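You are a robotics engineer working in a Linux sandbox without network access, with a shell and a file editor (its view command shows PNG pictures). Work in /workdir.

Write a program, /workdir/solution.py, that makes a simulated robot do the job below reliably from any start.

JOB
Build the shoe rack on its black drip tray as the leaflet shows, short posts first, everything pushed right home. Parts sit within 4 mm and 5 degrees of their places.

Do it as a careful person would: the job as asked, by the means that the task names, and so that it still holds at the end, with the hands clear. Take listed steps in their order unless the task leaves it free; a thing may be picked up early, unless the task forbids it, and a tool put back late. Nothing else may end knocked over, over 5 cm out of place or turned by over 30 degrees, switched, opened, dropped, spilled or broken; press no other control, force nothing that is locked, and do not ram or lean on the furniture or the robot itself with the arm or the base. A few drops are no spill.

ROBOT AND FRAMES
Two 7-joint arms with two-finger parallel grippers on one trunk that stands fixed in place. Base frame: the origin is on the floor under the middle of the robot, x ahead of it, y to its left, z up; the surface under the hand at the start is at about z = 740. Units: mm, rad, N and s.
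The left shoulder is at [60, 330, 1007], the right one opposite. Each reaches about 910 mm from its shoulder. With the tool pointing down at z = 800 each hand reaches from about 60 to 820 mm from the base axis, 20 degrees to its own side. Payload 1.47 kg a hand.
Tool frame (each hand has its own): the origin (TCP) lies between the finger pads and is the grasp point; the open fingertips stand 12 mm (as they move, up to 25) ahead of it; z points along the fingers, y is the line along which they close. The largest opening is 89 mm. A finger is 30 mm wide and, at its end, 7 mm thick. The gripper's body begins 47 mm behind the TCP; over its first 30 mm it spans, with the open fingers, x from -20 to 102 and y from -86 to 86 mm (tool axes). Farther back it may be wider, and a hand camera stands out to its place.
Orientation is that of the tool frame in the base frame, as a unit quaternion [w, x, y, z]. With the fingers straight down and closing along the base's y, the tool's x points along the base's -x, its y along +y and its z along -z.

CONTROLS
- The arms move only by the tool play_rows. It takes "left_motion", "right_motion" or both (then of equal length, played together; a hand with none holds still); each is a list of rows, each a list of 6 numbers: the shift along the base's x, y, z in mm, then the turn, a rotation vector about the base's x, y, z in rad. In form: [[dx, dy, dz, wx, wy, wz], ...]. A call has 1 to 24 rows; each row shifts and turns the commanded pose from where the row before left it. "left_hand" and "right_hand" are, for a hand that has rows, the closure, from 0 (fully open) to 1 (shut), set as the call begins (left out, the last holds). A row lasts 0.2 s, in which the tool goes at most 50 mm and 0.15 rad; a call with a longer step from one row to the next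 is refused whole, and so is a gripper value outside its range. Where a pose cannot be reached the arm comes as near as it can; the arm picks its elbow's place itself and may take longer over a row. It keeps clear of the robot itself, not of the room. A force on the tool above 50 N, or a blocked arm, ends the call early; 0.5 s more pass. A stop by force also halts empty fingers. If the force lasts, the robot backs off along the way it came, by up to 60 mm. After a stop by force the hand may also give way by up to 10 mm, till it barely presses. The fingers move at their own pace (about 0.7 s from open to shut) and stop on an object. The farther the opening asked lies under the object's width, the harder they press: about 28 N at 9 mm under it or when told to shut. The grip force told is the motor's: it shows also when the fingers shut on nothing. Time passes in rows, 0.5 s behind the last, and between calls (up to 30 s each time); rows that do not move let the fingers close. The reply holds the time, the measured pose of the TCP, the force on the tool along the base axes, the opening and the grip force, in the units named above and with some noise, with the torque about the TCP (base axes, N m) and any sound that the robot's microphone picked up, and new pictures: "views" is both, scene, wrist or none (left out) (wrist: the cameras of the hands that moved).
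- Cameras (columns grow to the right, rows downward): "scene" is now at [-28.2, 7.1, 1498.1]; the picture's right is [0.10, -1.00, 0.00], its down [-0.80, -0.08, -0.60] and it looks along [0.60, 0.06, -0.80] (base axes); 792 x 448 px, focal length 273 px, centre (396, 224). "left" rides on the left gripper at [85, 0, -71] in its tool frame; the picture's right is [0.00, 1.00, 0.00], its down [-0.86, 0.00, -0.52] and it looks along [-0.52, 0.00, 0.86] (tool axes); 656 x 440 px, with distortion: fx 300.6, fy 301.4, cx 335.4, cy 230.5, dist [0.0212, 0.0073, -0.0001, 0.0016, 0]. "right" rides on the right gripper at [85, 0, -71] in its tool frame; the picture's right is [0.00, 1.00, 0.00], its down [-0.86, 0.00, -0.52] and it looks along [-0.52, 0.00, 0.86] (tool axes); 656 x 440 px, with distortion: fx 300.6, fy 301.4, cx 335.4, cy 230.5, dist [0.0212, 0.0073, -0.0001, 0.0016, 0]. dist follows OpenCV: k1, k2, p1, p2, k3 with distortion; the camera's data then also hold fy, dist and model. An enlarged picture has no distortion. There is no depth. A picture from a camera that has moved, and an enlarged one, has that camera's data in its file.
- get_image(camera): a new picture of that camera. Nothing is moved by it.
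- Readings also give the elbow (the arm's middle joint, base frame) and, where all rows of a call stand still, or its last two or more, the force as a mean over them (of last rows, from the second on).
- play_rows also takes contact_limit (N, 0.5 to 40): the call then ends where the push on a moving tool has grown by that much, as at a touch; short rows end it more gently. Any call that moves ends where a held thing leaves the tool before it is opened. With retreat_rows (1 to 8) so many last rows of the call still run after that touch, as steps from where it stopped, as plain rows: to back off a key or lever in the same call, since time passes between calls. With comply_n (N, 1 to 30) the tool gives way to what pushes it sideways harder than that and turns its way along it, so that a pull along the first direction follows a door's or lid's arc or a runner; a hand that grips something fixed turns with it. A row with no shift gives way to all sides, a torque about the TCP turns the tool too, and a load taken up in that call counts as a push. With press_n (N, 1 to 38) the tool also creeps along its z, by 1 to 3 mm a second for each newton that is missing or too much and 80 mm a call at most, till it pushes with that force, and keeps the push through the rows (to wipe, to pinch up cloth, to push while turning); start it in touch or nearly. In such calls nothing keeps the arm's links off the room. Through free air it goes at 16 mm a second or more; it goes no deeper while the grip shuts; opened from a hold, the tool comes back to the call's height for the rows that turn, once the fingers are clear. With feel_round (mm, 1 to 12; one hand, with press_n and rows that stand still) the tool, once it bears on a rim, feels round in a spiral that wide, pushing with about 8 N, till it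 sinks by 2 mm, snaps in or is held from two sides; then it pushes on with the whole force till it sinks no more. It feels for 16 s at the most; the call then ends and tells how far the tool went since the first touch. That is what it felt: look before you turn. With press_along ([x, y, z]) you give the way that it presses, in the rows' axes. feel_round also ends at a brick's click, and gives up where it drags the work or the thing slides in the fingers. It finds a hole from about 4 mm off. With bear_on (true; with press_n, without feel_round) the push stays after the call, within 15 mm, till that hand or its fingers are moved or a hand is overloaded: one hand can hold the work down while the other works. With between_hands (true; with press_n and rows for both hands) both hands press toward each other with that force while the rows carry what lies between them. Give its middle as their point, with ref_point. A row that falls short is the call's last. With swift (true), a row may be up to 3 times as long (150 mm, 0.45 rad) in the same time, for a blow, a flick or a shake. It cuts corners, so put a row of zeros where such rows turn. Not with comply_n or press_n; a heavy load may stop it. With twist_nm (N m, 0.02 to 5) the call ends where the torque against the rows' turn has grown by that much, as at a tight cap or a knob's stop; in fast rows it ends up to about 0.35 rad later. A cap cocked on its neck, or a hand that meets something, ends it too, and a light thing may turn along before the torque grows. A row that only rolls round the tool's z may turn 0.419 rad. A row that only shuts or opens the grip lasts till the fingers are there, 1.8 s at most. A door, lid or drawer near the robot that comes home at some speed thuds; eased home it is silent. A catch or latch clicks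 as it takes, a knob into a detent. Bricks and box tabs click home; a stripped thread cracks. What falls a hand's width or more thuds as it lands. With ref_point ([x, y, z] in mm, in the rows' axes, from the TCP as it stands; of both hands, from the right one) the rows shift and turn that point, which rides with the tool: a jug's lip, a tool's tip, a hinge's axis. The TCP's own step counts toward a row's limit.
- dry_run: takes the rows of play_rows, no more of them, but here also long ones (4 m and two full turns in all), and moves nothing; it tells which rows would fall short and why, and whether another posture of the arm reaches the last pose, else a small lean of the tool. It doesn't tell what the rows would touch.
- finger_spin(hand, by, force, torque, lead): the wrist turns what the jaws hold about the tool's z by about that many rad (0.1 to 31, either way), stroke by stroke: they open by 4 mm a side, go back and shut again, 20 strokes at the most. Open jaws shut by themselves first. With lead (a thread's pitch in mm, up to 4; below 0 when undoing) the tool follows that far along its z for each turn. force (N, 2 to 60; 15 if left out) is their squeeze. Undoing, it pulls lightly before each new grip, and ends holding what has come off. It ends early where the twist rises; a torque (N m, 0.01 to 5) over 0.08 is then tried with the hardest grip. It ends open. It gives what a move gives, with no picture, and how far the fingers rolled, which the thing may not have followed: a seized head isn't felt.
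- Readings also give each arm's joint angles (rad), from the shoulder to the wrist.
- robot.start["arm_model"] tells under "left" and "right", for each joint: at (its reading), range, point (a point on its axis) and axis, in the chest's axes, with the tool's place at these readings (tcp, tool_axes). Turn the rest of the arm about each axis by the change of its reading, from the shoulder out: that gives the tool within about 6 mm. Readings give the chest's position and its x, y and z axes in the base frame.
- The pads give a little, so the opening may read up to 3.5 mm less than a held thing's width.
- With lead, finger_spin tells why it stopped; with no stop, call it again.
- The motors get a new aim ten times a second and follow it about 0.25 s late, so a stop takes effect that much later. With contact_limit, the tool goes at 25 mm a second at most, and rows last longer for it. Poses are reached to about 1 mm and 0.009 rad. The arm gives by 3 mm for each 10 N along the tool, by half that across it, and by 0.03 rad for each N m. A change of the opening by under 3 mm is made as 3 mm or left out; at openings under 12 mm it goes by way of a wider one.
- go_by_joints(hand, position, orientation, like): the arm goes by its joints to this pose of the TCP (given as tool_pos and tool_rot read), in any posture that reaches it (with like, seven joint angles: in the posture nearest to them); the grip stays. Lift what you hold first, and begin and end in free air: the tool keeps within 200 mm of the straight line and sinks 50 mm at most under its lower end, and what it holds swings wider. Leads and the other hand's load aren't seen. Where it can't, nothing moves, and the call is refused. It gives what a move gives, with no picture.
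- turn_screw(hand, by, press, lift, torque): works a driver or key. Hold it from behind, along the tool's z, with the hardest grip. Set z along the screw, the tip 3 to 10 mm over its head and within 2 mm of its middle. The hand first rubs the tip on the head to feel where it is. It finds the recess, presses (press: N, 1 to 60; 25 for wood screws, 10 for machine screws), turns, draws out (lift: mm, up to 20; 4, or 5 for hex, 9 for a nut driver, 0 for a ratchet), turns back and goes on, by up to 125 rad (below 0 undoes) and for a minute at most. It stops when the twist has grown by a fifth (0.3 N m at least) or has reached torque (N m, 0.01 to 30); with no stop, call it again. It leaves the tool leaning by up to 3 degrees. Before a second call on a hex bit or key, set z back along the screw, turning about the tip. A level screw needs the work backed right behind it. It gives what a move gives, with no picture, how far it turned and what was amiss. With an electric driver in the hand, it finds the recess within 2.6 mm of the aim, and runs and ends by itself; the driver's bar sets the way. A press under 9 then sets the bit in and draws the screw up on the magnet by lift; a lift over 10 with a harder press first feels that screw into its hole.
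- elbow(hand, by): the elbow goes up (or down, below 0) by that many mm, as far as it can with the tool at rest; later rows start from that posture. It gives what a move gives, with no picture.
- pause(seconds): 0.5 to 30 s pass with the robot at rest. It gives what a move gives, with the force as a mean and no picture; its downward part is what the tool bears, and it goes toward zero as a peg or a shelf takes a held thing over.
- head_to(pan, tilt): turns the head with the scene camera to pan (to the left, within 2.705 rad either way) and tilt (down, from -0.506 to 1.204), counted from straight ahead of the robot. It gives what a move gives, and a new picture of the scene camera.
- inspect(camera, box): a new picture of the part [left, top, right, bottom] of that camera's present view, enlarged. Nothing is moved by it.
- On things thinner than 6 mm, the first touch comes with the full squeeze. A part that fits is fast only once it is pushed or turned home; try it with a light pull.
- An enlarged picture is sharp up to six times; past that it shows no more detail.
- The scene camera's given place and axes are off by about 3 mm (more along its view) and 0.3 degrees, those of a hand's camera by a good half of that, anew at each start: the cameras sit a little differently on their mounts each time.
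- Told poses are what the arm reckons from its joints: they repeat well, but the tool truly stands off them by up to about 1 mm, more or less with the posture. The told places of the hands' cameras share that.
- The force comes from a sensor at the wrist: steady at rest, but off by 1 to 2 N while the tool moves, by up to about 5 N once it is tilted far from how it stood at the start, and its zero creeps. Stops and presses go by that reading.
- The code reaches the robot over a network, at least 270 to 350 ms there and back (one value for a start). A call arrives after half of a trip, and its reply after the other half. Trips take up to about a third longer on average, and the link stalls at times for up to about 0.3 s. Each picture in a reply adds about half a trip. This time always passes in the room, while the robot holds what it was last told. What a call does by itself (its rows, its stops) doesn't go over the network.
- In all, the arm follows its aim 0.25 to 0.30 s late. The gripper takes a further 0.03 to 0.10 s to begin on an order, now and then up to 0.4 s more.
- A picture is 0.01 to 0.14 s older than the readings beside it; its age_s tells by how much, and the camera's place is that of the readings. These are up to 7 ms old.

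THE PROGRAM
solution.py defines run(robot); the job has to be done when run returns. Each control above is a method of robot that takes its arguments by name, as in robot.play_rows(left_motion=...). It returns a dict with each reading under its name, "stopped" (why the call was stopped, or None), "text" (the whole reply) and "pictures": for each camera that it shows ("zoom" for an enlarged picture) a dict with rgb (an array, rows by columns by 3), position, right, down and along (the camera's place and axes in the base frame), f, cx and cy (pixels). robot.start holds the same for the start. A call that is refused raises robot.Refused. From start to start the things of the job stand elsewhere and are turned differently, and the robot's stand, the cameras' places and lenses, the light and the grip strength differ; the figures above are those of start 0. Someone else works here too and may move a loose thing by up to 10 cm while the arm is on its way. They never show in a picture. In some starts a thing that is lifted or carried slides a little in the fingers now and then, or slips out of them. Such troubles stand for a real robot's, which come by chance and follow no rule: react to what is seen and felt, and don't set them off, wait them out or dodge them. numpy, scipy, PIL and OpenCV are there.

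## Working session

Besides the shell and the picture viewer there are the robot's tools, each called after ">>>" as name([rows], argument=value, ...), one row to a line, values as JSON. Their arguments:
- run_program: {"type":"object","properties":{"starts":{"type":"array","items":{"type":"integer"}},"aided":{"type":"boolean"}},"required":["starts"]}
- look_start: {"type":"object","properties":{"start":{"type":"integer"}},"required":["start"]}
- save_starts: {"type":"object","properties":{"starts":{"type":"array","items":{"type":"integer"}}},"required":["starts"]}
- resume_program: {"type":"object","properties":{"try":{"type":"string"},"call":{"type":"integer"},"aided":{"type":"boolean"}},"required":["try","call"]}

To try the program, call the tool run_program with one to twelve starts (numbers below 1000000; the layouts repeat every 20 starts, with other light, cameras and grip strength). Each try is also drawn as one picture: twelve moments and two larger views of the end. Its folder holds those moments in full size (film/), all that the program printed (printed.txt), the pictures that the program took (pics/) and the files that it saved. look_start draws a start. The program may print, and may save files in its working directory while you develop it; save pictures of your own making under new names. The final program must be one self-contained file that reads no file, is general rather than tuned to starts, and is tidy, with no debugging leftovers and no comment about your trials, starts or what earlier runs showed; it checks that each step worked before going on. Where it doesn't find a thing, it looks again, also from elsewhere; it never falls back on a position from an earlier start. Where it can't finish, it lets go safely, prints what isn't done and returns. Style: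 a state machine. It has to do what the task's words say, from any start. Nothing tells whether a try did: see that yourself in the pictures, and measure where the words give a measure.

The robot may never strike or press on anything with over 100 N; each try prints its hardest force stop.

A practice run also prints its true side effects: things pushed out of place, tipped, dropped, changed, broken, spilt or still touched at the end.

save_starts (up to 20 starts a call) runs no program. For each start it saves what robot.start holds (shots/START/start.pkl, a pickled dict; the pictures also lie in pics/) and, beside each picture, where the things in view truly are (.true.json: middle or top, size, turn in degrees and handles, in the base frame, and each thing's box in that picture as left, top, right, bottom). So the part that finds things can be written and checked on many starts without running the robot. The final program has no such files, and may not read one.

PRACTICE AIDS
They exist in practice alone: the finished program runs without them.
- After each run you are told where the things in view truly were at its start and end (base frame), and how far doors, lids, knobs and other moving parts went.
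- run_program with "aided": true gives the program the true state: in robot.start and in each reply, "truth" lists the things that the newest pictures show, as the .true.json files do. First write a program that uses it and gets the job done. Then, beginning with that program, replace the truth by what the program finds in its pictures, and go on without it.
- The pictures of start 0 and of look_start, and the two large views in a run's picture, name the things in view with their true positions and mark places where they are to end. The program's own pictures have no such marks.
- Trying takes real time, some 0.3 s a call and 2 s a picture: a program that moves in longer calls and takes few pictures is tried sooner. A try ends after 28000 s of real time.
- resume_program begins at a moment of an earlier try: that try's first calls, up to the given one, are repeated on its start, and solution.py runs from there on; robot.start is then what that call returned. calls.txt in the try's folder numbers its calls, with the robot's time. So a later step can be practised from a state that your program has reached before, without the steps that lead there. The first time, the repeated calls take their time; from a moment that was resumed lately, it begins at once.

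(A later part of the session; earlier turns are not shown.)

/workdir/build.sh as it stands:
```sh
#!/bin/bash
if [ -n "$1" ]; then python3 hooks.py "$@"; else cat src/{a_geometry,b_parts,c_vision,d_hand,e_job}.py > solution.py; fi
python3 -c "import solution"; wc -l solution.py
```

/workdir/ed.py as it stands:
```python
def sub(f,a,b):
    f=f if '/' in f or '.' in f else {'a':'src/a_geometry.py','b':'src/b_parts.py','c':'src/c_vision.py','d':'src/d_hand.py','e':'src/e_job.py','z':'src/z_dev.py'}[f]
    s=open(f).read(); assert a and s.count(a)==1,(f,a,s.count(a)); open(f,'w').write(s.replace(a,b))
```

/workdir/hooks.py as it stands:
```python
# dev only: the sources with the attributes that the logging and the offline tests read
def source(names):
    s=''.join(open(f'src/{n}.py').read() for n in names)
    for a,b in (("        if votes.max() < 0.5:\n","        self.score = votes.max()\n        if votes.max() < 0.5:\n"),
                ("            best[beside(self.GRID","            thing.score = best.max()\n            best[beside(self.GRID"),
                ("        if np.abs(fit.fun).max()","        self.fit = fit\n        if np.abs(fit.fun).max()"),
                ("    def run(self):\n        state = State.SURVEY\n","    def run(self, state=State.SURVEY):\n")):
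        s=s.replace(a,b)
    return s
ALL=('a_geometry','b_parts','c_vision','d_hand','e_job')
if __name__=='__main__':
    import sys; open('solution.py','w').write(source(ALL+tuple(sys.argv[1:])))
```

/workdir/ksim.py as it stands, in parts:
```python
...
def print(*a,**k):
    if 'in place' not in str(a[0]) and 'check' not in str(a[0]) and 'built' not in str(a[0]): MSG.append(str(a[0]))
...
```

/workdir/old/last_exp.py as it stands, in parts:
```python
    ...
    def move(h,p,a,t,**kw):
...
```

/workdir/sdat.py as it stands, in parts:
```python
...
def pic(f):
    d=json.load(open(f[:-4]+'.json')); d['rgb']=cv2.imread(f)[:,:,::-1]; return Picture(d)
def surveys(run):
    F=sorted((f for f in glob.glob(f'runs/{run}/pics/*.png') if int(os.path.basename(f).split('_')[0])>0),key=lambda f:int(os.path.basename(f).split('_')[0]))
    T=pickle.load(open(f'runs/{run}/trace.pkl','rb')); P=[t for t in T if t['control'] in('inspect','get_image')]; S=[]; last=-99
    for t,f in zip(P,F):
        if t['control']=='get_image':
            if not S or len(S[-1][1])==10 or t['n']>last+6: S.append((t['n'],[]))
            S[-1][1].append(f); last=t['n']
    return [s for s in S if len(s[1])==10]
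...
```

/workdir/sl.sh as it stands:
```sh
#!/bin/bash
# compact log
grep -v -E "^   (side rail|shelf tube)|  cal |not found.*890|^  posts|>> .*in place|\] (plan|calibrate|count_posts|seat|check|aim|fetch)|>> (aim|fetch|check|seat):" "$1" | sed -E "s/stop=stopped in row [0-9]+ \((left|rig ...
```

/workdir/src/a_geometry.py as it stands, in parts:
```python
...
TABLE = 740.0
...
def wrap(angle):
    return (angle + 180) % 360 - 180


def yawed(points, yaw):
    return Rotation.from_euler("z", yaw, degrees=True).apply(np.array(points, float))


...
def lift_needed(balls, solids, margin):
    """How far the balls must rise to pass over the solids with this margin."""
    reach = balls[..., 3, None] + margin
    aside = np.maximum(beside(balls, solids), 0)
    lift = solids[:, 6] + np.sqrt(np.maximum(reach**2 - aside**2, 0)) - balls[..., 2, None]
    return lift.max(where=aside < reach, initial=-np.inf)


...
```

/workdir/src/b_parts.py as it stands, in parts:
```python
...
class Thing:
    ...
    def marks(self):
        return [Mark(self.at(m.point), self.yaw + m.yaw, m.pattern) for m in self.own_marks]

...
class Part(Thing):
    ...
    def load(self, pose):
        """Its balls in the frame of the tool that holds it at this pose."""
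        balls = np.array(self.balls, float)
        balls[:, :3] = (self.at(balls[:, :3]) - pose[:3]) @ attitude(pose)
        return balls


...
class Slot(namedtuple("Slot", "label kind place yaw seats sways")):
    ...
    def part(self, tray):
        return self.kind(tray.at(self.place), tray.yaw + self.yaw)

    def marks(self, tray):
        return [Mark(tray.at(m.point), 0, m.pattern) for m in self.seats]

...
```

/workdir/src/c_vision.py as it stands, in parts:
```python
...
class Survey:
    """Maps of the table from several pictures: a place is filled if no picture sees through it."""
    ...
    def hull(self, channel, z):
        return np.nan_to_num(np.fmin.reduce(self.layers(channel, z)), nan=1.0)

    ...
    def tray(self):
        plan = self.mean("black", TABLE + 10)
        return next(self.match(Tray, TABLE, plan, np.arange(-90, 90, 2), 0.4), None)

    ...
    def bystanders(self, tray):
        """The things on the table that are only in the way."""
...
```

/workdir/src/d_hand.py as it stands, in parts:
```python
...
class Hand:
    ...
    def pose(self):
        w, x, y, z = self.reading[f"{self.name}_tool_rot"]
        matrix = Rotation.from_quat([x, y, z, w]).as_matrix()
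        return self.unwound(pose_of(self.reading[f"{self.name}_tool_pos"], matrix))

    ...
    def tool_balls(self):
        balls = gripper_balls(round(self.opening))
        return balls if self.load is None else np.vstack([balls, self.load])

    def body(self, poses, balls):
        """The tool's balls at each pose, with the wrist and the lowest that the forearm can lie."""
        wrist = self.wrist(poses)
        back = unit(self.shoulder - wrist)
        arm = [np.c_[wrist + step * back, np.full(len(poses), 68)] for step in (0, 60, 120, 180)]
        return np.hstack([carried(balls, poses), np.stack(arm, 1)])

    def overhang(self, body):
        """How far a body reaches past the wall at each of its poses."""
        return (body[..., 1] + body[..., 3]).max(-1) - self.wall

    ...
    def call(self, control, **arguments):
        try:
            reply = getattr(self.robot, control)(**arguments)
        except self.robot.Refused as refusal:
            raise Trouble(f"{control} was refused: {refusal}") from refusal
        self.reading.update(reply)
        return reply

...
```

```bash
cd /workdir; python3 - <<'E'
from ed import sub
sub('b','"""The outline of the black cap of a lying tube: against the steel, at its face and its sides."""','"""The outline of a lying tube\'s black cap: against the steel, at its face and its sides."""')
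sub('c','''        pale = np.maximum(self.hull("grey", TABLE + 4) * (black < 0.5), ~self.table * np.float32(0.8))
''','''        pale = np.where(self.table, self.hull("grey", TABLE + 4) * (black < 0.5), 0.8)
''')
sub('d','''            motion = np.array(rows[first:first + 24], float).tolist()
            stopped = self.call("play_rows", **{f"{self.name}_motion": motion}, **options)["stopped"]
''','''            motion = {f"{self.name}_motion": np.array(rows[first:first + 24], float).tolist()}
            stopped = self.call("play_rows", **motion, **options)["stopped"]
''')
sub('d','"""Glides along the path with the elbow set for it and for what follows; in legs if need be."""','"""Glides along the path, in legs if need be, with the elbow set for it and the way on."""')
sub('d','''            balls = self.body(path, self.tool_balls())
            level = max(pose[2] + lift_needed(b, solids, self.MARGIN) for pose, b in zip(path, balls))
''','''            bodies = self.body(path, self.tool_balls())
            level = max(path[:, 2] + [lift_needed(body, solids, self.MARGIN) for body in bodies])
''')
sub('d','self.overhang(balls[1:-1])','self.overhang(bodies[1:-1])')
sub('d','''        path = [yawed((circle, 0, 0), yaw) for yaw in range(0, 405, 45)] if circle is not None else []
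''','''        path = [] if circle is None else [yawed((circle, 0, 0), yaw) for yaw in range(0, 405, 45)]
''')
sub('d','"""Directions in the tool frame in which the camera looks past the fingers and their load."""','"""The ways, in the tool frame, in which the camera sees past the fingers and their load."""'.replace("The ways, in the tool frame, in which the camera sees","Directions in the tool frame in which the camera sees").replace(" and their load"," and load"))
sub('d','''        return sights[(apart > (balls[:, 3] + 3) / np.linalg.norm(balls[:, :3], axis=1) + 0.12).all(1)]
''','''        hidden = (balls[:, 3] + 3) / np.linalg.norm(balls[:, :3], axis=1)
        return sights[(apart > hidden + 0.12).all(1)]
''')
sub('d','''"""A pose with a free, steep view of the point; with leeway its angles may leave the work's."""''','''"""A pose with a free, steep view of the point; without leeway at the work's angles."""''')
sub('d','''            choices += [(work[3] + turn, tilt, 0) for turn in range(-135, 181, 45) for tilt in (15, 30)]
''','''            choices += itertools.product(work[3] + np.arange(-135, 181, 45), (15, 30), [0])
''')
sub('d','''"""Finds the mark, from another side if need be; returns the camera's place and the mark's."""''','''"""Finds the mark, from a second side if need be; returns the camera's place and its own."""''')
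sub('e','''        if len(move.goal.marks()) > 1 and np.abs(wrap(hand.pose - pose) * [1, 1, 0, 2, 0, 0]).max() > 1.3:
''','''        askew = np.abs(wrap(hand.pose - pose) * [1, 1, 0, 2, 0, 0]).max() > 1.3
        if askew and not isinstance(move.part, Post):
''')
sub('e','''        for rail in (slot.part(self.tray) for slot in self.built if slot.kind is Rail and slot.sways):
''','''        rails = [slot.part(self.tray) for slot in self.built if slot.kind is Rail and slot.sways]
        for rail in rails:
''')
E
./build.sh z_dev; awk 'length>100{print FILENAME":"FNR": "$0}' src/[a-e]_*.py; python3 ksim.py - 17 | cut -c1-200; python3 - <<'E'
from sdat import *
S=Survey([pic(f) for f in surveys('018_start12')[0][1]]); print([(t.name,t.middle,t.yaw,t.score) for t in S.bystanders(S.tray())])
E
cp -r src old/src_019
```

```text
1480 solution.py
17 wall 69(1) lim 0.18('r', 7, 7) j6 0.12 fore 70 reset 0.3 el 27 dq 0.26 rows 2563 leaf 38('l', 0, 'fake_sight') pulls ['l4:130/160'] []
home [-1.98  1.13  2.36  2.02 -0.84  1.81  0.38] [  -4.  573. 1167.]
[('leaflet', array([870.,  70., 740.]), -2.0, np.float32(0.4255572)), ('spool of thread', array([998., 482., 740.]), 0.0, np.float32(0.48228216))]
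```

>>> run_program(starts=[217,219,201,203,204,205,213,218,207,210], aided=true)

```text
start 217: the program ran to its end; ended at 1205 s after 677 calls; force stops 0; side effects: none; picture: runs/019_start217/film.png
truly, at the start (base frame, mm): rack drip tray middle [499.0, 63.0, 754.0], turned -83.0 degrees; short post middle [275.0, 124.0, 775.0], turned -89.0 degrees; short post middle [275.0, 79.0, 775.0], turned -89.0 degrees; short post middle [276.0, 35.0, 775.0], turned -89.0 degrees; short post middle [277.0, -10.0, 775.0], turned -89.0 degrees; side rail middle [487.0, 304.0, 762.0], turned -90.0 degrees; side rail middle [303.0, 508.0, 762.0], turned 25.0 degrees; shelf tube middle [474.0, -222.0, 760.0], turned -17.0 degrees; shelf tube middle [461.0, -263.0, 760.0], turned -17.0 degrees; shelf tube middle [448.0, -304.0, 760.0], turned -17.0 degrees; long post middle [272.0, 302.0, 815.0], turned -89.0 degrees; long post middle [273.0, 257.0, 815.0], turned -89.0 degrees; long post middle [274.0, 213.0, 815.0], turned -89.0 degrees; long post middle [274.0, 168.0, 815.0], turned -89.0 degrees; side rail middle [510.0, 420.0, 762.0], turned -67.0 degrees; side rail middle [637.0, 547.0, 762.0], turned 71.0 degrees
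truly, at the end (base frame, mm): rack drip tray middle [500.0, 62.0, 754.0], turned -83.0 degrees; short post middle [384.0, 209.0, 779.0], turned -158.0 degrees; short post middle [615.0, -86.0, 779.0], turned -129.0 degrees; short post middle [421.0, -109.0, 779.0], turned -113.0 degrees; short post middle [579.0, 232.0, 779.0], turned -38.0 degrees; side rail middle [483.0, 216.0, 816.0], turned -83.0 degrees; side rail middle [518.0, -93.0, 970.0], turned 97.0 degrees; shelf tube middle [441.0, 54.0, 820.0], turned 97.0 degrees; shelf tube middle [560.0, 68.0, 974.0], turned 96.0 degrees; shelf tube middle [501.0, 61.0, 974.0], turned 96.0 degrees; long post middle [615.0, -86.0, 893.0], turned -143.0 degrees; long post middle [421.0, -109.0, 893.0], turned -127.0 degrees; long post middle [385.0, 209.0, 893.0], turned -98.0 degrees; long post middle [580.0, 231.0, 893.0], turned -113.0 degrees; side rail middle [483.0, 215.0, 970.0], turned -84.0 degrees; side rail middle [518.0, -93.0, 816.0], turned 97.0 degrees
The rack is built.
clock 1205.1 calls 677

start 219: the program ran to its end; ended at 1357 s after 765 calls; force stops 0; side effects: none; picture: runs/019_start219/film.png
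truly, at the start (base frame, mm): rack drip tray middle [554.0, 10.0, 754.0], turned -77.0 degrees; short post middle [337.0, 58.0, 775.0], turned -90.0 degrees; short post middle [338.0, 13.0, 775.0], turned -90.0 degrees; short post middle [338.0, -31.0, 775.0], turned -90.0 degrees; short post middle [338.0, -76.0, 775.0], turned -90.0 degrees; side rail middle [594.0, 397.0, 762.0], turned -96.0 degrees; side rail middle [618.0, 488.0, 762.0], turned 103.0 degrees; shelf tube middle [421.0, -264.0, 760.0], turned 14.0 degrees; shelf tube middle [432.0, -306.0, 760.0], turned 14.0 degrees; shelf tube middle [442.0, -348.0, 760.0], turned 14.0 degrees; long post middle [337.0, 236.0, 815.0], turned -90.0 degrees; long post middle [337.0, 191.0, 815.0], turned -90.0 degrees; long post middle [337.0, 147.0, 815.0], turned -90.0 degrees; long post middle [337.0, 102.0, 815.0], turned -90.0 degrees; side rail middle [568.0, 257.0, 762.0], turned 88.0 degrees; side rail middle [352.0, 469.0, 762.0], turned -179.0 degrees
truly, at the end (base frame, mm): rack drip tray middle [554.0, 9.0, 754.0], turned -77.0 degrees; short post middle [422.0, 143.0, 779.0], turned -32.0 degrees; short post middle [686.0, -124.0, 779.0], turned -138.0 degrees; short post middle [495.0, -169.0, 779.0], turned -121.0 degrees; short post middle [613.0, 187.0, 779.0], turned -44.0 degrees; side rail middle [518.0, 160.0, 816.0], turned -77.0 degrees; side rail middle [589.0, -142.0, 816.0], turned 103.0 degrees; shelf tube middle [612.0, 23.0, 974.0], turned 103.0 degrees; shelf tube middle [495.0, -5.0, 974.0], turned 103.0 degrees; shelf tube middle [554.0, 9.0, 974.0], turned 103.0 degrees; long post middle [686.0, -124.0, 893.0], turned -152.0 degrees; long post middle [422.0, 143.0,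 893.0], turned -92.0 degrees; long post middle [495.0, -169.0, 893.0], turned -137.0 degrees; long post middle [613.0, 186.0, 893.0], turned -32.0 degrees; side rail middle [589.0, -142.0, 970.0], turned 103.0 degrees; side rail middle [519.0, 160.0, 970.0], turned -77.0 degrees
aim: the part slipped out of the fingers
The rack is built.
clock 1357.2 calls 765

start 201: the program ran to its end; ended at 1341 s after 736 calls; force stops 0; side effects: none; picture: runs/019_start201/film.png
truly, at the start (base frame, mm): rack drip tray middle [535.0, 3.0, 754.0], turned -96.0 degrees; short post middle [317.0, 125.0, 775.0], turned -86.0 degrees; short post middle [320.0, 80.0, 775.0], turned -86.0 degrees; short post middle [323.0, 36.0, 775.0], turned -86.0 degrees; short post middle [326.0, -8.0, 775.0], turned -86.0 degrees; side rail middle [489.0, 248.0, 762.0], turned -85.0 degrees; side rail middle [482.0, 309.0, 762.0], turned -90.0 degrees; shelf tube middle [458.0, -265.0, 760.0], turned 1.0 degrees; shelf tube middle [459.0, -308.0, 760.0], turned 1.0 degrees; shelf tube middle [459.0, -351.0, 760.0], turned 1.0 degrees; long post middle [305.0, 302.0, 815.0], turned -86.0 degrees; long post middle [308.0, 258.0, 815.0], turned -86.0 degrees; long post middle [311.0, 214.0, 815.0], turned -86.0 degrees; long post middle [314.0, 169.0, 815.0], turned -86.0 degrees; side rail middle [457.0, 392.0, 762.0], turned -92.0 degrees; side rail middle [519.0, 459.0, 762.0], turned 87.0 degrees
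truly, at the end (base frame, mm): rack drip tray middle [535.0, 2.0, 754.0], turned -96.0 degrees; short post middle [616.0, -167.0, 779.0], turned -142.0 degrees; short post middle [421.0, -147.0, 779.0], turned -121.0 degrees; side rail middle [519.0, -152.0, 816.0], turned 84.0 degrees; side rail middle [552.0, 157.0, 816.0], turned -96.0 degrees; shelf tube middle [536.0, 1.0, 820.0], turned 84.0 degrees; shelf tube middle [476.0, 7.0, 974.0], turned 84.0 degrees; shelf tube middle [536.0, 1.0, 974.0], turned 84.0 degrees; long post middle [616.0, -167.0, 893.0], turned -152.0 degrees; long post middle [455.0, 171.0, 893.0], turned -92.0 degrees; long post middle [421.0, -147.0, 893.0], turned -122.0 degrees; long post middle [650.0, 150.0, 893.0], turned -125.0 degrees; side rail middle [552.0, 155.0, 970.0], turned -96.0 degrees; side rail middle [519.0, -152.0, 970.0], turned 84.0 degrees; shelf tube middle [596.0, -5.0, 974.0], turned 84.0 degrees; shelf tube middle [476.0, 8.0, 820.0], turned 84.0 degrees
fetch: nothing is to be seen where expected at [420. 455. 784.]
The rack is built.
clock 1340.8 calls 736

start 203: the program ran to its end; ended at 1671 s after 920 calls; force stops 0; side effects: none; picture: runs/019_start203/film.png
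truly, at the start (base frame, mm): rack drip tray middle [531.0, 7.0, 754.0], turned -87.0 degrees; short post middle [335.0, 149.0, 775.0], turned -95.0 degrees; short post middle [331.0, 105.0, 775.0], turned -95.0 degrees; short post middle [327.0, 60.0, 775.0], turned -95.0 degrees; short post middle [324.0, 16.0, 775.0], turned -95.0 degrees; side rail middle [515.0, 231.0, 762.0], turned -91.0 degrees; side rail middle [552.0, 316.0, 762.0], turned -90.0 degrees; shelf tube middle [462.0, -275.0, 760.0], turned 5.0 degrees; shelf tube middle [466.0, -318.0, 760.0], turned 5.0 degrees; shelf tube middle [470.0, -361.0, 760.0], turned 5.0 degrees; long post middle [349.0, 326.0, 815.0], turned -95.0 degrees; long post middle [345.0, 282.0, 815.0], turned -95.0 degrees; long post middle [342.0, 238.0, 815.0], turned -95.0 degrees; long post middle [338.0, 193.0, 815.0], turned -95.0 degrees; side rail middle [551.0, 417.0, 762.0], turned -91.0 degrees; side rail middle [397.0, 478.0, 762.0], turned 87.0 degrees
truly, at the end (base frame, mm): rack drip tray middle [531.0, 8.0, 754.0], turned -87.0 degrees; short post middle [424.0, 162.0, 779.0], turned -81.0 degrees; short post middle [441.0, -157.0, 779.0], turned -119.0 degrees; short post middle [637.0, -147.0, 779.0], turned -134.0 degrees; side rail middle [539.0, -147.0, 816.0], turned 93.0 degrees; side rail middle [552.0, 316.0, 762.0], turned -90.0 degrees; shelf tube middle [462.0, -274.0, 760.0], turned 5.0 degrees; shelf tube middle [466.0, -317.0, 760.0], turned 5.0 degrees; shelf tube middle [470.0, -360.0, 760.0], turned 5.0 degrees; long post middle [424.0, 161.0, 893.0], turned -107.0 degrees; long post middle [637.0, -146.0, 893.0], turned -136.0 degrees; long post middle [441.0, -156.0, 893.0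], turned -137.0 degrees; long post middle [620.0, 172.0, 893.0], turned -17.0 degrees; side rail middle [522.0, 163.0, 816.0], turned -87.0 degrees; side rail middle [389.0, 498.0, 757.0], turned 81.0 degrees; shelf tube middle [470.0, 5.0, 820.0], turned 93.0 degrees
seat: the side rail does not go into its seat
put_back: the part slipped out of the fingers
fetch: nothing is to be seen where expected at [487. 495. 784.]
fetch: nothing is to be seen where expected at [487. 495. 784.]
fetch: nothing is to be seen where expected at [487. 495. 784.]
fetch: nothing is to be seen where expected at [487. 495. 784.]
fetch: nothing is to be seen where expected at [487. 495. 784.]
fetch: nothing is to be seen where expected at [487. 495. 784.]
fetch: nothing is to be seen where expected at [487. 495. 784.]
fetch: nothing is to be seen where expected at [487. 495. 784.]
fetch: nothing is to be seen where expected at [487. 495. 784.]
fetch: nothing is to be seen where expected at [487. 495. 784.]
fetch: nothing is to be seen where expected at [487. 495. 784.]
fetch: nothing is to be seen where expected at [487. 495. 784.]
Not done: upper right rail, upper left rail, upper far tube, upper middle tube, upper near tube, top tier upright
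clock 1670.9 calls 920

start 204: the program ran to its end; ended at 1402 s after 760 calls; force stops 0; side effects: none; picture: runs/019_start204/film.png
truly, at the start (base frame, mm): rack drip tray middle [617.0, 64.0, 754.0], turned -88.0 degrees; short post middle [441.0, 172.0, 775.0], turned -88.0 degrees; short post middle [442.0, 128.0, 775.0], turned -88.0 degrees; short post middle [443.0, 83.0, 775.0], turned -88.0 degrees; short post middle [445.0, 39.0, 775.0], turned -88.0 degrees; side rail middle [608.0, 303.0, 762.0], turned -88.0 degrees; side rail middle [652.0, 369.0, 762.0], turned -88.0 degrees; shelf tube middle [554.0, -215.0, 760.0], turned 7.0 degrees; shelf tube middle [559.0, -257.0, 760.0], turned 7.0 degrees; shelf tube middle [564.0, -300.0, 760.0], turned 7.0 degrees; long post middle [436.0, 350.0, 815.0], turned -88.0 degrees; long post middle [437.0, 306.0, 815.0], turned -88.0 degrees; long post middle [439.0, 261.0, 815.0], turned -88.0 degrees; long post middle [440.0, 217.0, 815.0], turned -88.0 degrees; side rail middle [551.0, 462.0, 762.0], turned -101.0 degrees; side rail middle [682.0, 586.0, 762.0], turned -74.0 degrees
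truly, at the end (base frame, mm): rack drip tray middle [617.0, 64.0, 754.0], turned -88.0 degrees; short post middle [514.0, 221.0, 779.0], turned -43.0 degrees; short post middle [523.0, -99.0, 779.0], turned -100.0 degrees; side rail middle [621.0, -91.0, 816.0], turned 92.0 degrees; side rail middle [612.0, 218.0, 970.0], turned -89.0 degrees; shelf tube middle [676.0, 65.0, 820.0], turned 91.0 degrees; shelf tube middle [617.0, 64.0, 820.0], turned 91.0 degrees; shelf tube middle [557.0, 63.0, 820.0], turned 91.0 degrees; long post middle [523.0, -99.0, 893.0], turned -88.0 degrees; long post middle [514.0, 221.0, 893.0], turned -71.0 degrees; long post middle [719.0, -93.0, 893.0], turned -146.0 degrees; long post middle [710.0, 226.0, 893.0], turned -87.0 degrees; side rail middle [621.0, -91.0, 970.0], turned 92.0 degrees; side rail middle [613.0, 219.0, 816.0], turned -88.0 degrees; shelf tube middle [677.0, 65.0, 974.0], turned 92.0 degrees; shelf tube middle [616.0, 64.0, 974.0], turned 91.0 degrees
fetch: the left arm does not get above its goal
fetch: nothing is to be seen where expected at [648. 446. 784.]
The rack is built.
clock 1401.4 calls 760

start 205: the program ran to its end; ended at 1392 s after 748 calls; force stops 0; side effects: none; picture: runs/019_start205/film.png
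truly, at the start (base frame, mm): rack drip tray middle [687.0, 124.0, 754.0], turned -91.0 degrees; short post middle [493.0, 193.0, 775.0], turned -84.0 degrees; short post middle [497.0, 149.0, 775.0], turned -84.0 degrees; short post middle [501.0, 105.0, 775.0], turned -84.0 degrees; short post middle [506.0, 60.0, 775.0], turned -84.0 degrees; side rail middle [682.0, 346.0, 762.0], turned -90.0 degrees; side rail middle [686.0, 419.0, 762.0], turned -88.0 degrees; shelf tube middle [731.0, -110.0, 760.0], turned 5.0 degrees; shelf tube middle [735.0, -153.0, 760.0], turned 5.0 degrees; shelf tube middle [738.0, -196.0, 760.0], turned 5.0 degrees; long post middle [475.0, 370.0, 815.0], turned -84.0 degrees; long post middle [480.0, 326.0, 815.0], turned -84.0 degrees; long post middle [484.0, 282.0, 815.0], turned -84.0 degrees; long post middle [488.0, 237.0, 815.0], turned -84.0 degrees; side rail middle [738.0, 505.0, 762.0], turned -82.0 degrees; side rail middle [739.0, 622.0, 762.0], turned -76.0 degrees
truly, at the end (base frame, mm): rack drip tray middle [687.0, 124.0, 754.0], turned -91.0 degrees; short post middle [588.0, -35.0, 779.0], turned -98.0 degrees; short post middle [591.0, 285.0, 779.0], turned -100.0 degrees; side rail middle [686.0, -31.0, 816.0], turned 89.0 degrees; side rail middle [689.0, 278.0, 970.0], turned -91.0 degrees; shelf tube middle [628.0, 125.0, 974.0], turned 89.0 degrees; shelf tube middle [687.0, 123.0, 974.0], turned 89.0 degrees; shelf tube middle [747.0, 123.0, 974.0], turned 89.0 degrees; long post middle [787.0, 282.0, 893.0], turned -25.0 degrees; long post middle [587.0, -35.0, 893.0], turned -70.0 degrees; long post middle [591.0, 285.0, 893.0], turned -86.0 degrees; long post middle [783.0, -37.0, 893.0],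 turned -130.0 degrees; side rail middle [685.0, -31.0, 970.0], turned 90.0 degrees; side rail middle [689.0, 279.0, 816.0], turned -91.0 degrees; shelf tube middle [627.0, 124.0, 820.0], turned 89.0 degrees; shelf tube middle [688.0, 124.0, 820.0], turned 89.0 degrees
seat: the side rail does not go into its seat
The rack is built.
clock 1391.7 calls 748

start 213: the program ran to its end; ended at 1135 s after 674 calls; force stops 0; side effects: none; picture: runs/019_start213/film.png
truly, at the start (base frame, mm): rack drip tray middle [530.0, 42.0, 754.0], turned -88.0 degrees; short post middle [349.0, 101.0, 775.0], turned -86.0 degrees; short post middle [352.0, 56.0, 775.0], turned -86.0 degrees; short post middle [355.0, 12.0, 775.0], turned -86.0 degrees; short post middle [357.0, -33.0, 775.0], turned -86.0 degrees; side rail middle [535.0, 333.0, 762.0], turned -78.0 degrees; side rail middle [566.0, 433.0, 762.0], turned 92.0 degrees; shelf tube middle [555.0, -215.0, 760.0], turned 12.0 degrees; shelf tube middle [564.0, -257.0, 760.0], turned 12.0 degrees; shelf tube middle [574.0, -299.0, 760.0], turned 12.0 degrees; long post middle [337.0, 278.0, 815.0], turned -86.0 degrees; long post middle [340.0, 234.0, 815.0], turned -86.0 degrees; long post middle [343.0, 189.0, 815.0], turned -86.0 degrees; long post middle [346.0, 145.0, 815.0], turned -86.0 degrees; side rail middle [550.0, 574.0, 762.0], turned 105.0 degrees; side rail middle [489.0, 494.0, 762.0], turned -90.0 degrees
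truly, at the end (base frame, mm): rack drip tray middle [530.0, 42.0, 754.0], turned -88.0 degrees; short post middle [427.0, 199.0, 779.0], turned -24.0 degrees; short post middle [437.0, -121.0, 779.0], turned -100.0 degrees; short post middle [623.0, 205.0, 779.0], turned -55.0 degrees; short post middle [633.0, -115.0, 779.0], turned -113.0 degrees; side rail middle [525.0, 197.0, 970.0], turned -89.0 degrees; side rail middle [534.0, -113.0, 970.0], turned 92.0 degrees; shelf tube middle [469.0, 41.0, 974.0], turned 92.0 degrees; shelf tube middle [530.0, 42.0, 974.0], turned 92.0 degrees; shelf tube middle [590.0, 44.0, 974.0], turned 92.0 degrees; long post middle [633.0, -115.0, 893.0], turned -145.0 degrees; long post middle [427.0, 199.0, 893.0], turned -99.0 degrees; long post middle [437.0, -121.0, 893.0], turned -114.0 degrees; long post middle [623.0, 204.0, 893.0], turned -24.0 degrees; side rail middle [534.0, -113.0, 816.0], turned 92.0 degrees; side rail middle [525.0, 197.0, 816.0], turned -88.0 degrees
The rack is built.
clock 1134.9 calls 674

start 218: the program ran to its end; ended at 1342 s after 734 calls; force stops 0; side effects: none; picture: runs/019_start218/film.png
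truly, at the start (base frame, mm): rack drip tray middle [610.0, 160.0, 754.0], turned -97.0 degrees; short post middle [405.0, 161.0, 775.0], turned -95.0 degrees; short post middle [401.0, 116.0, 775.0], turned -95.0 degrees; short post middle [397.0, 72.0, 775.0], turned -95.0 degrees; short post middle [393.0, 28.0, 775.0], turned -95.0 degrees; side rail middle [584.0, 403.0, 762.0], turned -87.0 degrees; side rail middle [582.0, 459.0, 762.0], turned -90.0 degrees; shelf tube middle [649.0, -119.0, 760.0], turned -3.0 degrees; shelf tube middle [647.0, -162.0, 760.0], turned -3.0 degrees; shelf tube middle [645.0, -205.0, 760.0], turned -3.0 degrees; long post middle [420.0, 338.0, 815.0], turned -95.0 degrees; long post middle [416.0, 294.0, 815.0], turned -95.0 degrees; long post middle [413.0, 249.0, 815.0], turned -95.0 degrees; long post middle [409.0, 205.0, 815.0], turned -95.0 degrees; side rail middle [690.0, 554.0, 762.0], turned -98.0 degrees; side rail middle [601.0, 654.0, 762.0], turned 78.0 degrees
truly, at the end (base frame, mm): rack drip tray middle [611.0, 159.0, 754.0], turned -97.0 degrees; short post middle [493.0, 12.0, 779.0], turned -82.0 degrees; short post middle [728.0, 305.0, 779.0], turned -58.0 degrees; short post middle [534.0, 330.0, 779.0], turned -43.0 degrees; side rail middle [631.0, 312.0, 816.0], turned -97.0 degrees; side rail middle [591.0, 4.0, 970.0], turned 83.0 degrees; shelf tube middle [670.0, 151.0, 820.0], turned -97.0 degrees; shelf tube middle [671.0, 150.0, 974.0], turned 83.0 degrees; shelf tube middle [552.0, 164.0, 974.0], turned 83.0 degrees; long post middle [534.0, 329.0, 893.0], turned -58.0 degrees; long post middle [493.0, 12.0, 893.0], turned -98.0 degrees; long post middle [688.0, -13.0, 893.0], turned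 -133.0 degrees; long post middle [729.0, 304.0, 893.0], turned -42.0 degrees; side rail middle [631.0, 311.0, 970.0], turned -97.0 degrees; side rail middle [591.0, 5.0, 816.0], turned 83.0 degrees; shelf tube middle [611.0, 157.0, 974.0], turned 83.0 degrees
seat: the side rail does not go into its seat
The rack is built.
clock 1342.0 calls 734

start 207: the program ran to its end; ended at 1386 s after 758 calls; force stops 0; side effects: none; picture: runs/019_start207/film.png
truly, at the start (base frame, mm): rack drip tray middle [658.0, 167.0, 754.0], turned -96.0 degrees; short post middle [437.0, 159.0, 775.0], turned -98.0 degrees; short post middle [431.0, 115.0, 775.0], turned -98.0 degrees; short post middle [424.0, 71.0, 775.0], turned -98.0 degrees; short post middle [418.0, 27.0, 775.0], turned -98.0 degrees; side rail middle [625.0, 399.0, 762.0], turned -87.0 degrees; side rail middle [669.0, 461.0, 762.0], turned -89.0 degrees; shelf tube middle [658.0, -115.0, 760.0], turned -6.0 degrees; shelf tube middle [654.0, -158.0, 760.0], turned -6.0 degrees; shelf tube middle [650.0, -201.0, 760.0], turned -6.0 degrees; long post middle [463.0, 335.0, 815.0], turned -98.0 degrees; long post middle [457.0, 291.0, 815.0], turned -98.0 degrees; long post middle [450.0, 247.0, 815.0], turned -98.0 degrees; long post middle [444.0, 203.0, 815.0], turned -98.0 degrees; side rail middle [684.0, 566.0, 762.0], turned -79.0 degrees; side rail middle [503.0, 706.0, 762.0], turned 86.0 degrees
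truly, at the end (base frame, mm): rack drip tray middle [660.0, 167.0, 754.0], turned -96.0 degrees; short post middle [546.0, 17.0, 779.0], turned -75.0 degrees; short post middle [579.0, 336.0, 779.0], turned -46.0 degrees; side rail middle [644.0, 12.0, 816.0], turned 84.0 degrees; side rail middle [676.0, 321.0, 816.0], turned -96.0 degrees; shelf tube middle [660.0, 167.0, 820.0], turned 84.0 degrees; shelf tube middle [601.0, 173.0, 974.0], turned 84.0 degrees; shelf tube middle [719.0, 161.0, 974.0], turned 84.0 degrees; long post middle [774.0, 315.0, 893.0], turned -29.0 degrees; long post middle [579.0, 335.0, 893.0], turned -90.0 degrees; long post middle [546.0, 17.0, 893.0], turned -119.0 degrees; long post middle [741.0, -2.0, 893.0], turned -149.0 degrees; side rail middle [676.0, 321.0, 970.0], turned -96.0 degrees; side rail middle [644.0, 13.0, 970.0], turned 84.0 degrees; shelf tube middle [660.0, 167.0, 974.0], turned 84.0 degrees; shelf tube middle [601.0, 172.0, 820.0], turned 84.0 degrees
fetch: the left arm does not get above its goal
fetch: nothing is to be seen where expected at [782. 592. 784.]
The rack is built.
clock 1386.0 calls 758

start 210: the program ran to its end; ended at 1381 s after 781 calls; force stops 0; side effects: none; picture: runs/019_start210/film.png
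truly, at the start (base frame, mm): rack drip tray middle [675.0, 4.0, 754.0], turned -89.0 degrees; short post middle [443.0, 54.0, 775.0], turned -85.0 degrees; short post middle [447.0, 10.0, 775.0], turned -85.0 degrees; short post middle [451.0, -34.0, 775.0], turned -85.0 degrees; short post middle [455.0, -79.0, 775.0], turned -85.0 degrees; side rail middle [610.0, 227.0, 762.0], turned -92.0 degrees; side rail middle [637.0, 293.0, 762.0], turned -89.0 degrees; shelf tube middle [504.0, -268.0, 760.0], turned 14.0 degrees; shelf tube middle [515.0, -309.0, 760.0], turned 14.0 degrees; shelf tube middle [526.0, -351.0, 760.0], turned 14.0 degrees; long post middle [428.0, 232.0, 815.0], turned -85.0 degrees; long post middle [432.0, 187.0, 815.0], turned -85.0 degrees; long post middle [436.0, 143.0, 815.0], turned -85.0 degrees; long post middle [440.0, 99.0, 815.0], turned -85.0 degrees; side rail middle [735.0, 382.0, 762.0], turned -95.0 degrees; side rail middle [519.0, 481.0, 762.0], turned -88.0 degrees
truly, at the end (base frame, mm): rack drip tray middle [674.0, 4.0, 754.0], turned -89.0 degrees; short post middle [580.0, -158.0, 779.0], turned -110.0 degrees; short post middle [573.0, 161.0, 779.0], turned -83.0 degrees; short post middle [768.0, 166.0, 779.0], turned -53.0 degrees; short post middle [776.0, -154.0, 779.0], turned -111.0 degrees; side rail middle [670.0, 159.0, 970.0], turned -89.0 degrees; side rail middle [677.0, -151.0, 970.0], turned 91.0 degrees; shelf tube middle [613.0, 3.0, 974.0], turned 91.0 degrees; shelf tube middle [673.0, 4.0, 974.0], turned 91.0 degrees; shelf tube middle [734.0, 5.0, 974.0], turned 91.0 degrees; long post middle [768.0, 165.0, 893.0], turned -38.0 degrees; long post middle [572.0, 162.0, 893.0], turned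 -84.0 degrees; long post middle [579.0, -158.0, 893.0], turned -129.0 degrees; long post middle [775.0, -154.0, 893.0], turned -129.0 degrees; side rail middle [671.0, 159.0, 816.0], turned -89.0 degrees; side rail middle [677.0, -151.0, 816.0], turned 91.0 degrees
fetch: nothing is to be seen where expected at [585. 429. 784.]
The rack is built.
clock 1381.1 calls 781
```

```bash
cd /workdir; python3 jumps.py runs/019_start* | cut -c1-150; for s in 203 205 218; do echo "=== $s"; ./sl.sh runs/019_start$s/log.txt | grep -B19 -A6 "does not go into" | grep -v ">>" | sed -n '1,26p'; done
```

```text
runs/019_start201
   MOVED#486 fetch side rail [519.0, 459.0, 762.0] [86.0, 20.0, 0.0] yaw 87.0>88.0
runs/019_start203
   slide#231 aim side rail [-1.0, -0.0, 3.0] tilt0
   slide#495 aim side rail [-6.0, -1.0, 9.0] tilt0
   slide#508 put_back side rail [-1.0, -0.0, 3.0] tilt1
   slide#510 put_back side rail [-27.0, -17.0, 37.0] tilt89
runs/019_start204
   MOVED#528 fetch side rail [551.0, 462.0, 762.0] [70.0, -40.0, 0.0] yaw -101.0>-100.0
runs/019_start205
   slide#542 aim side rail [-4.0, -0.0, 6.0] tilt0
   slide#543 aim side rail [-1.0, 0.0, 3.0] tilt1
runs/019_start207
   MOVED#567 fetch side rail [684.0, 566.0, 762.0] [92.0, 3.0, 0.0] yaw -79.0>-78.0
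runs/019_start210
   MOVED#208 fetch side rail [505.0, 377.0, 762.0] [70.0, 39.0, 0.0] yaw -60.0>-60.0
runs/019_start213
runs/019_start217
runs/019_start218
   slide#632 seat shelf tube [-2.0, 2.0, 1.0] tilt34
runs/019_start219
   slide#199 aim side rail [-0.0, -9.0, -0.0] tilt3
   slide#267 aim side rail [-3.0, -2.0, 3.0] tilt1
   slide#562 aim side rail [-2.0, -0.0, 2.0] tilt0
   slide#607 aim side rail [-2.0, -0.0, 3.0] tilt0
=== 203
  move upper right rail left H(0,25,0) [392.0,472.0,762.0] 357 S(0,0) -> [538.2,-152.3,970.0] S(0,0) 1.4
    #481 elbow 50: [-4.0,-573.9,1165.1] -> [-38.9,518.0,1216.2] moved [1.1,960.3,-1.1,-0.1,-0.2,0.0] 1.6s
    #483 sight [297.3,479.4,784.0] off [3.2,2.3] slant [-0.03,-0.04] h 140 score 0.79 tilt 30 pic 105
    #484 elbow 92: [-111.0,570.9,971.1] -> [-116.1,564.9,1056.9] moved [0.0,0.1,0.0,0.2,0.0,-0.0] 2.1s
    #486 sight [492.9,469.0,784.0] off [3.0,2.1] slant [-0.01,0.01] h 142 score 0.80 tilt 30 pic 106
    #490 {cl: 6} -> z 779.0 xy [392.0,483.9] F [0.3,-0.2,0.2] gap 32.8  rows 5
  part was [395.1,474.2,762.0] 357.0 gap 26.0
    #494 elbow -90: [-126.0,512.0,1152.8] -> [-87.8,582.0,1065.9] moved [0.3,0.1,0.0,0.0,-0.0,0.1] 1.5s
    #496 sight [439.7,-154.1,968.0] off [-0.6,3.4] slant [0.06,-0.3] h 154 score 0.88 tilt 25 pic 107
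    #499 sight [635.3,-144.2,968.0] off [-0.7,2.9] slant [0.03,0.34] h 159 score 0.82 tilt 25 pic 108
  tray [529.7,7.5,740.0] 3.05 goal [538.2,-152.3,970.0]
  set_down at [533.7,-140.3,987.0,2.9,25.0,0.0] shift [-0.5,3.2] yaw -0.1 pinch 0.2
    #502 {cl: 2.5} -> z 997.9 xy [533.5,-140.5] F [0.7,-0.3,0.6] gap 26.0 TOUCH the commanded pose now lies on the row's line,as far along as the tool got rows 5
    #503 {p: 8} -> z 997.8 xy [534.4,-142.0] F [0.1,0.1,8.1] gap 26.0  rows 12
    #504 {p: 8} -> z 997.8 xy [534.4,-141.9] F [0.2,0.1,7.9] gap 26.0  rows 12
    #505 {p: 8} -> z 997.8 xy [534.2,-141.7] F [0.4,-0.2,6.5] gap 26.0  rows 12
    #506 TEXT the left tool went since the first touch: [0.8,1.1,-0.1] [0.182,0.719,1.07,1.384,-1.065,1.288,1.391]
    #506 {p: 8,feel: 4} -> z 997.5 xy [535.1,-140.6] F [0.0,0.0,7.3] gap 26.0  rows 3
  height 10.5 pose off [1.4,-0.3,10.5,-0.5,0.3,-0.4]
  TROUBLE the side rail does not go into its seat
[920s #506] put_back
  set_down at [392.2,483.4,779.0,357.0,25.0,0.0] shift [-109.5,633.2] yaw -6.1 pinch 0.2
    #510 {cl: 2.5} -> z 834.6 xy [392.1,483.2] F [0.4,0.1,0.2] gap 0.0 the held thing left the tool; the commanded pose is now the measured one rows 24
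  TROUBLE the part slipped out of the fingers
[936s #510] survey
=== 205
    #528 sight [783.4,-34.7,992.0] off [0.7,2.1] slant [0.15,-0.04] h 134 score 0.80 tilt 25 pic 114
  truth ('side rail',[1.2,6.9,0.0],89.0,{'tilt': 1})
  move upper left rail left H(180,25,0) [688.0,426.0,762.0] 183 S(0,0) -> [687.9,284.1,970.0] S(0,0) 0.0
    #532 sight [782.2,427.0,784.0] off [-3.7,-4.2] slant [0.03,0.01] h 143 score 0.80 tilt 30 pic 115
    #534 sight [586.3,420.2,784.0] off [-3.8,-0.6] slant [0.04,-0.01] h 138 score 0.80 tilt 30 pic 116
    #539 {cl: 6} -> z 778.9 xy [681.0,415.0] F [-0.2,-0.5,-1.5] gap 32.8  rows 5
  part was [684.3,423.6,762.0] 182.0 gap 26.0
    #544 sight [589.8,283.2,968.0] off [-0.1,-1.9] slant [0.04,0.29] h 157 score 0.89 tilt 25 pic 117
    #546 sight [785.2,281.7,968.0] off [-0.6,-1.5] slant [0.04,0.29] h 157 score 0.88 tilt 25 pic 118
  tray [686.3,124.1,740.0] -0.55 goal [687.9,284.1,970.0]
  set_down at [684.1,273.5,987.0,359.6,25.0,0.0] shift [-0.3,-1.7] yaw 0.1 pinch -0.5
    #550 {cl: 2.5} -> z 997.1 xy [685.0,273.1] F [0.0,-0.8,-1.1] gap 26.0 TOUCH the commanded pose now lies on the row's line,as far along as the tool got rows 4
    #551 {p: 8} -> z 996.6 xy [684.8,272.2] F [0.2,-0.1,8.5] gap 26.0  rows 12
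    #552 {p: 8} -> z 996.6 xy [684.5,272.5] F [0.1,0.0,7.0] gap 26.0  rows 12
    #553 {p: 8} -> z 996.6 xy [684.7,271.8] F [0.1,0.0,7.1] gap 26.0  rows 12
    #554 TEXT the left tool went since the first touch: [0.6,1.0,0.0] [-1.019,0.946,1.597,1.745,-1.251,1.159,0.766]
    #554 {p: 8,feel: 4} -> z 996.7 xy [685.6,272.9] F [-0.2,-0.2,6.1] gap 26.0  rows 3
  height 9.7 pose off [1.5,-0.6,9.7,-0.5,0.2,-0.0]
  TROUBLE the side rail does not go into its seat
[1013s #554] put_back
  set_down at [681.2,414.5,779.0,362.0,25.0,0.0] shift [-4.9,139.4] yaw 2.5 pinch -0.5
    #558 {cl: 2.5} -> z 788.9 xy [681.2,415.1] F [0.0,-0.7,-0.8] gap 26.0 TOUCH the commanded pose now lies on the row's line,as far along as the tool got rows 24
    #559 {p: 8} -> z 789.0 xy [682.6,414.6] F [-1.6,0.0,6.9] gap 26.0  rows 12
    #560 {p: 8} -> z 788.6 xy [683.3,414.0] F [0.4,-0.6,7.5] gap 26.0  rows 12
    #561 {p: 8} -> z 788.5 xy [683.2,413.1] F [1.8,-1.1,6.7] gap 26.0  rows 12
=== 218
    #473 sight [534.7,327.1,968.0] off [-0.4,-2.0] slant [0.18,-0.0] h 135 score 0.87 tilt 22 pic 104
  truth ('long post',[-1.0,-1.0,0.0],-58.0,{'tilt': 1})
  move upper right rail left H(180,0,0) [582.0,462.0,762.0] 180 S(0,0) -> [591.4,-0.8,970.0] S(0,0) 3.0
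    #477 sight [681.1,463.7,784.0] off [1.1,1.7] slant [0.03,-0.01] h 136 score 0.79 tilt 30 pic 105
    #479 sight [485.2,463.5,784.0] off [1.2,1.5] slant [0.02,-0.01] h 136 score 0.77 tilt 30 pic 106
    #484 {cl: 6} -> z 774.9 xy [584.0,453.9] F [0.9,-0.9,0.8] gap 32.8  rows 6
  part was [583.1,463.6,762.0] 180.0 gap 26.0
    #490 sight [494.5,13.8,968.0] off [0.3,2.1] slant [-0.26,-0.35] h 126 score 0.77 tilt 0 pic 107
    #493 sight [688.5,-11.1,968.0] off [-0.1,2.3] slant [-0.26,-0.01] h 168 score 0.56 tilt 30 pic 108
  tray [611.8,157.8,740.0] -7.33 goal [591.4,-0.8,970.0]
  set_down at [592.6,10.3,982.5,172.7,0.0,0.0] shift [-0.2,2.2] yaw 0.0 pinch 0.5
    #496 {cl: 2.5} -> z 1002.0 xy [593.1,9.6] F [1.1,-1.2,0.6] gap 26.0 TOUCH the commanded pose now lies on the row's line,as far along as the tool got rows 5
    #497 {p: 8} -> z 996.6 xy [592.6,8.7] F [0.6,-1.2,7.3] gap 26.0  rows 12
    #498 {p: 8} -> z 996.3 xy [592.8,8.5] F [0.0,-1.5,7.7] gap 26.0  rows 12
    #499 {p: 8} -> z 996.1 xy [592.5,8.6] F [0.0,-1.0,7.9] gap 26.0  rows 12
    #500 TEXT the left tool went since the first touch: [-2.6,1.0,-1.1] [-0.199,1.131,1.651,1.203,-1.185,1.777,-2.25]
    #500 {p: 8,feel: 4} -> z 995.1 xy [589.8,9.7] F [-0.4,-2.0,7.9] gap 26.0  rows 3
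  height 12.6 pose off [-2.8,-0.6,12.6,-2.5,-0.9,0.6]
  TROUBLE the side rail does not go into its seat
[911s #500] put_back
  set_down at [583.1,454.6,774.5,360.0,0.0,0.0] shift [-67.5,459.6] yaw -172.6 pinch 0.5
    #505 {cl: 2.5} -> z 780.7 xy [583.6,454.7] F [0.2,-1.2,1.3] gap 26.0 TOUCH the commanded pose now lies on the row's line,as far along as the tool got rows 24
    #506 {p: 8} -> z 774.4 xy [584.4,454.1] F [-0.8,-1.5,7.7] gap 26.0  rows 12
  height -0.1 pose off [1.3,-0.5,-0.1,-0.0,0.7,0.0]
[938s #507] survey
```

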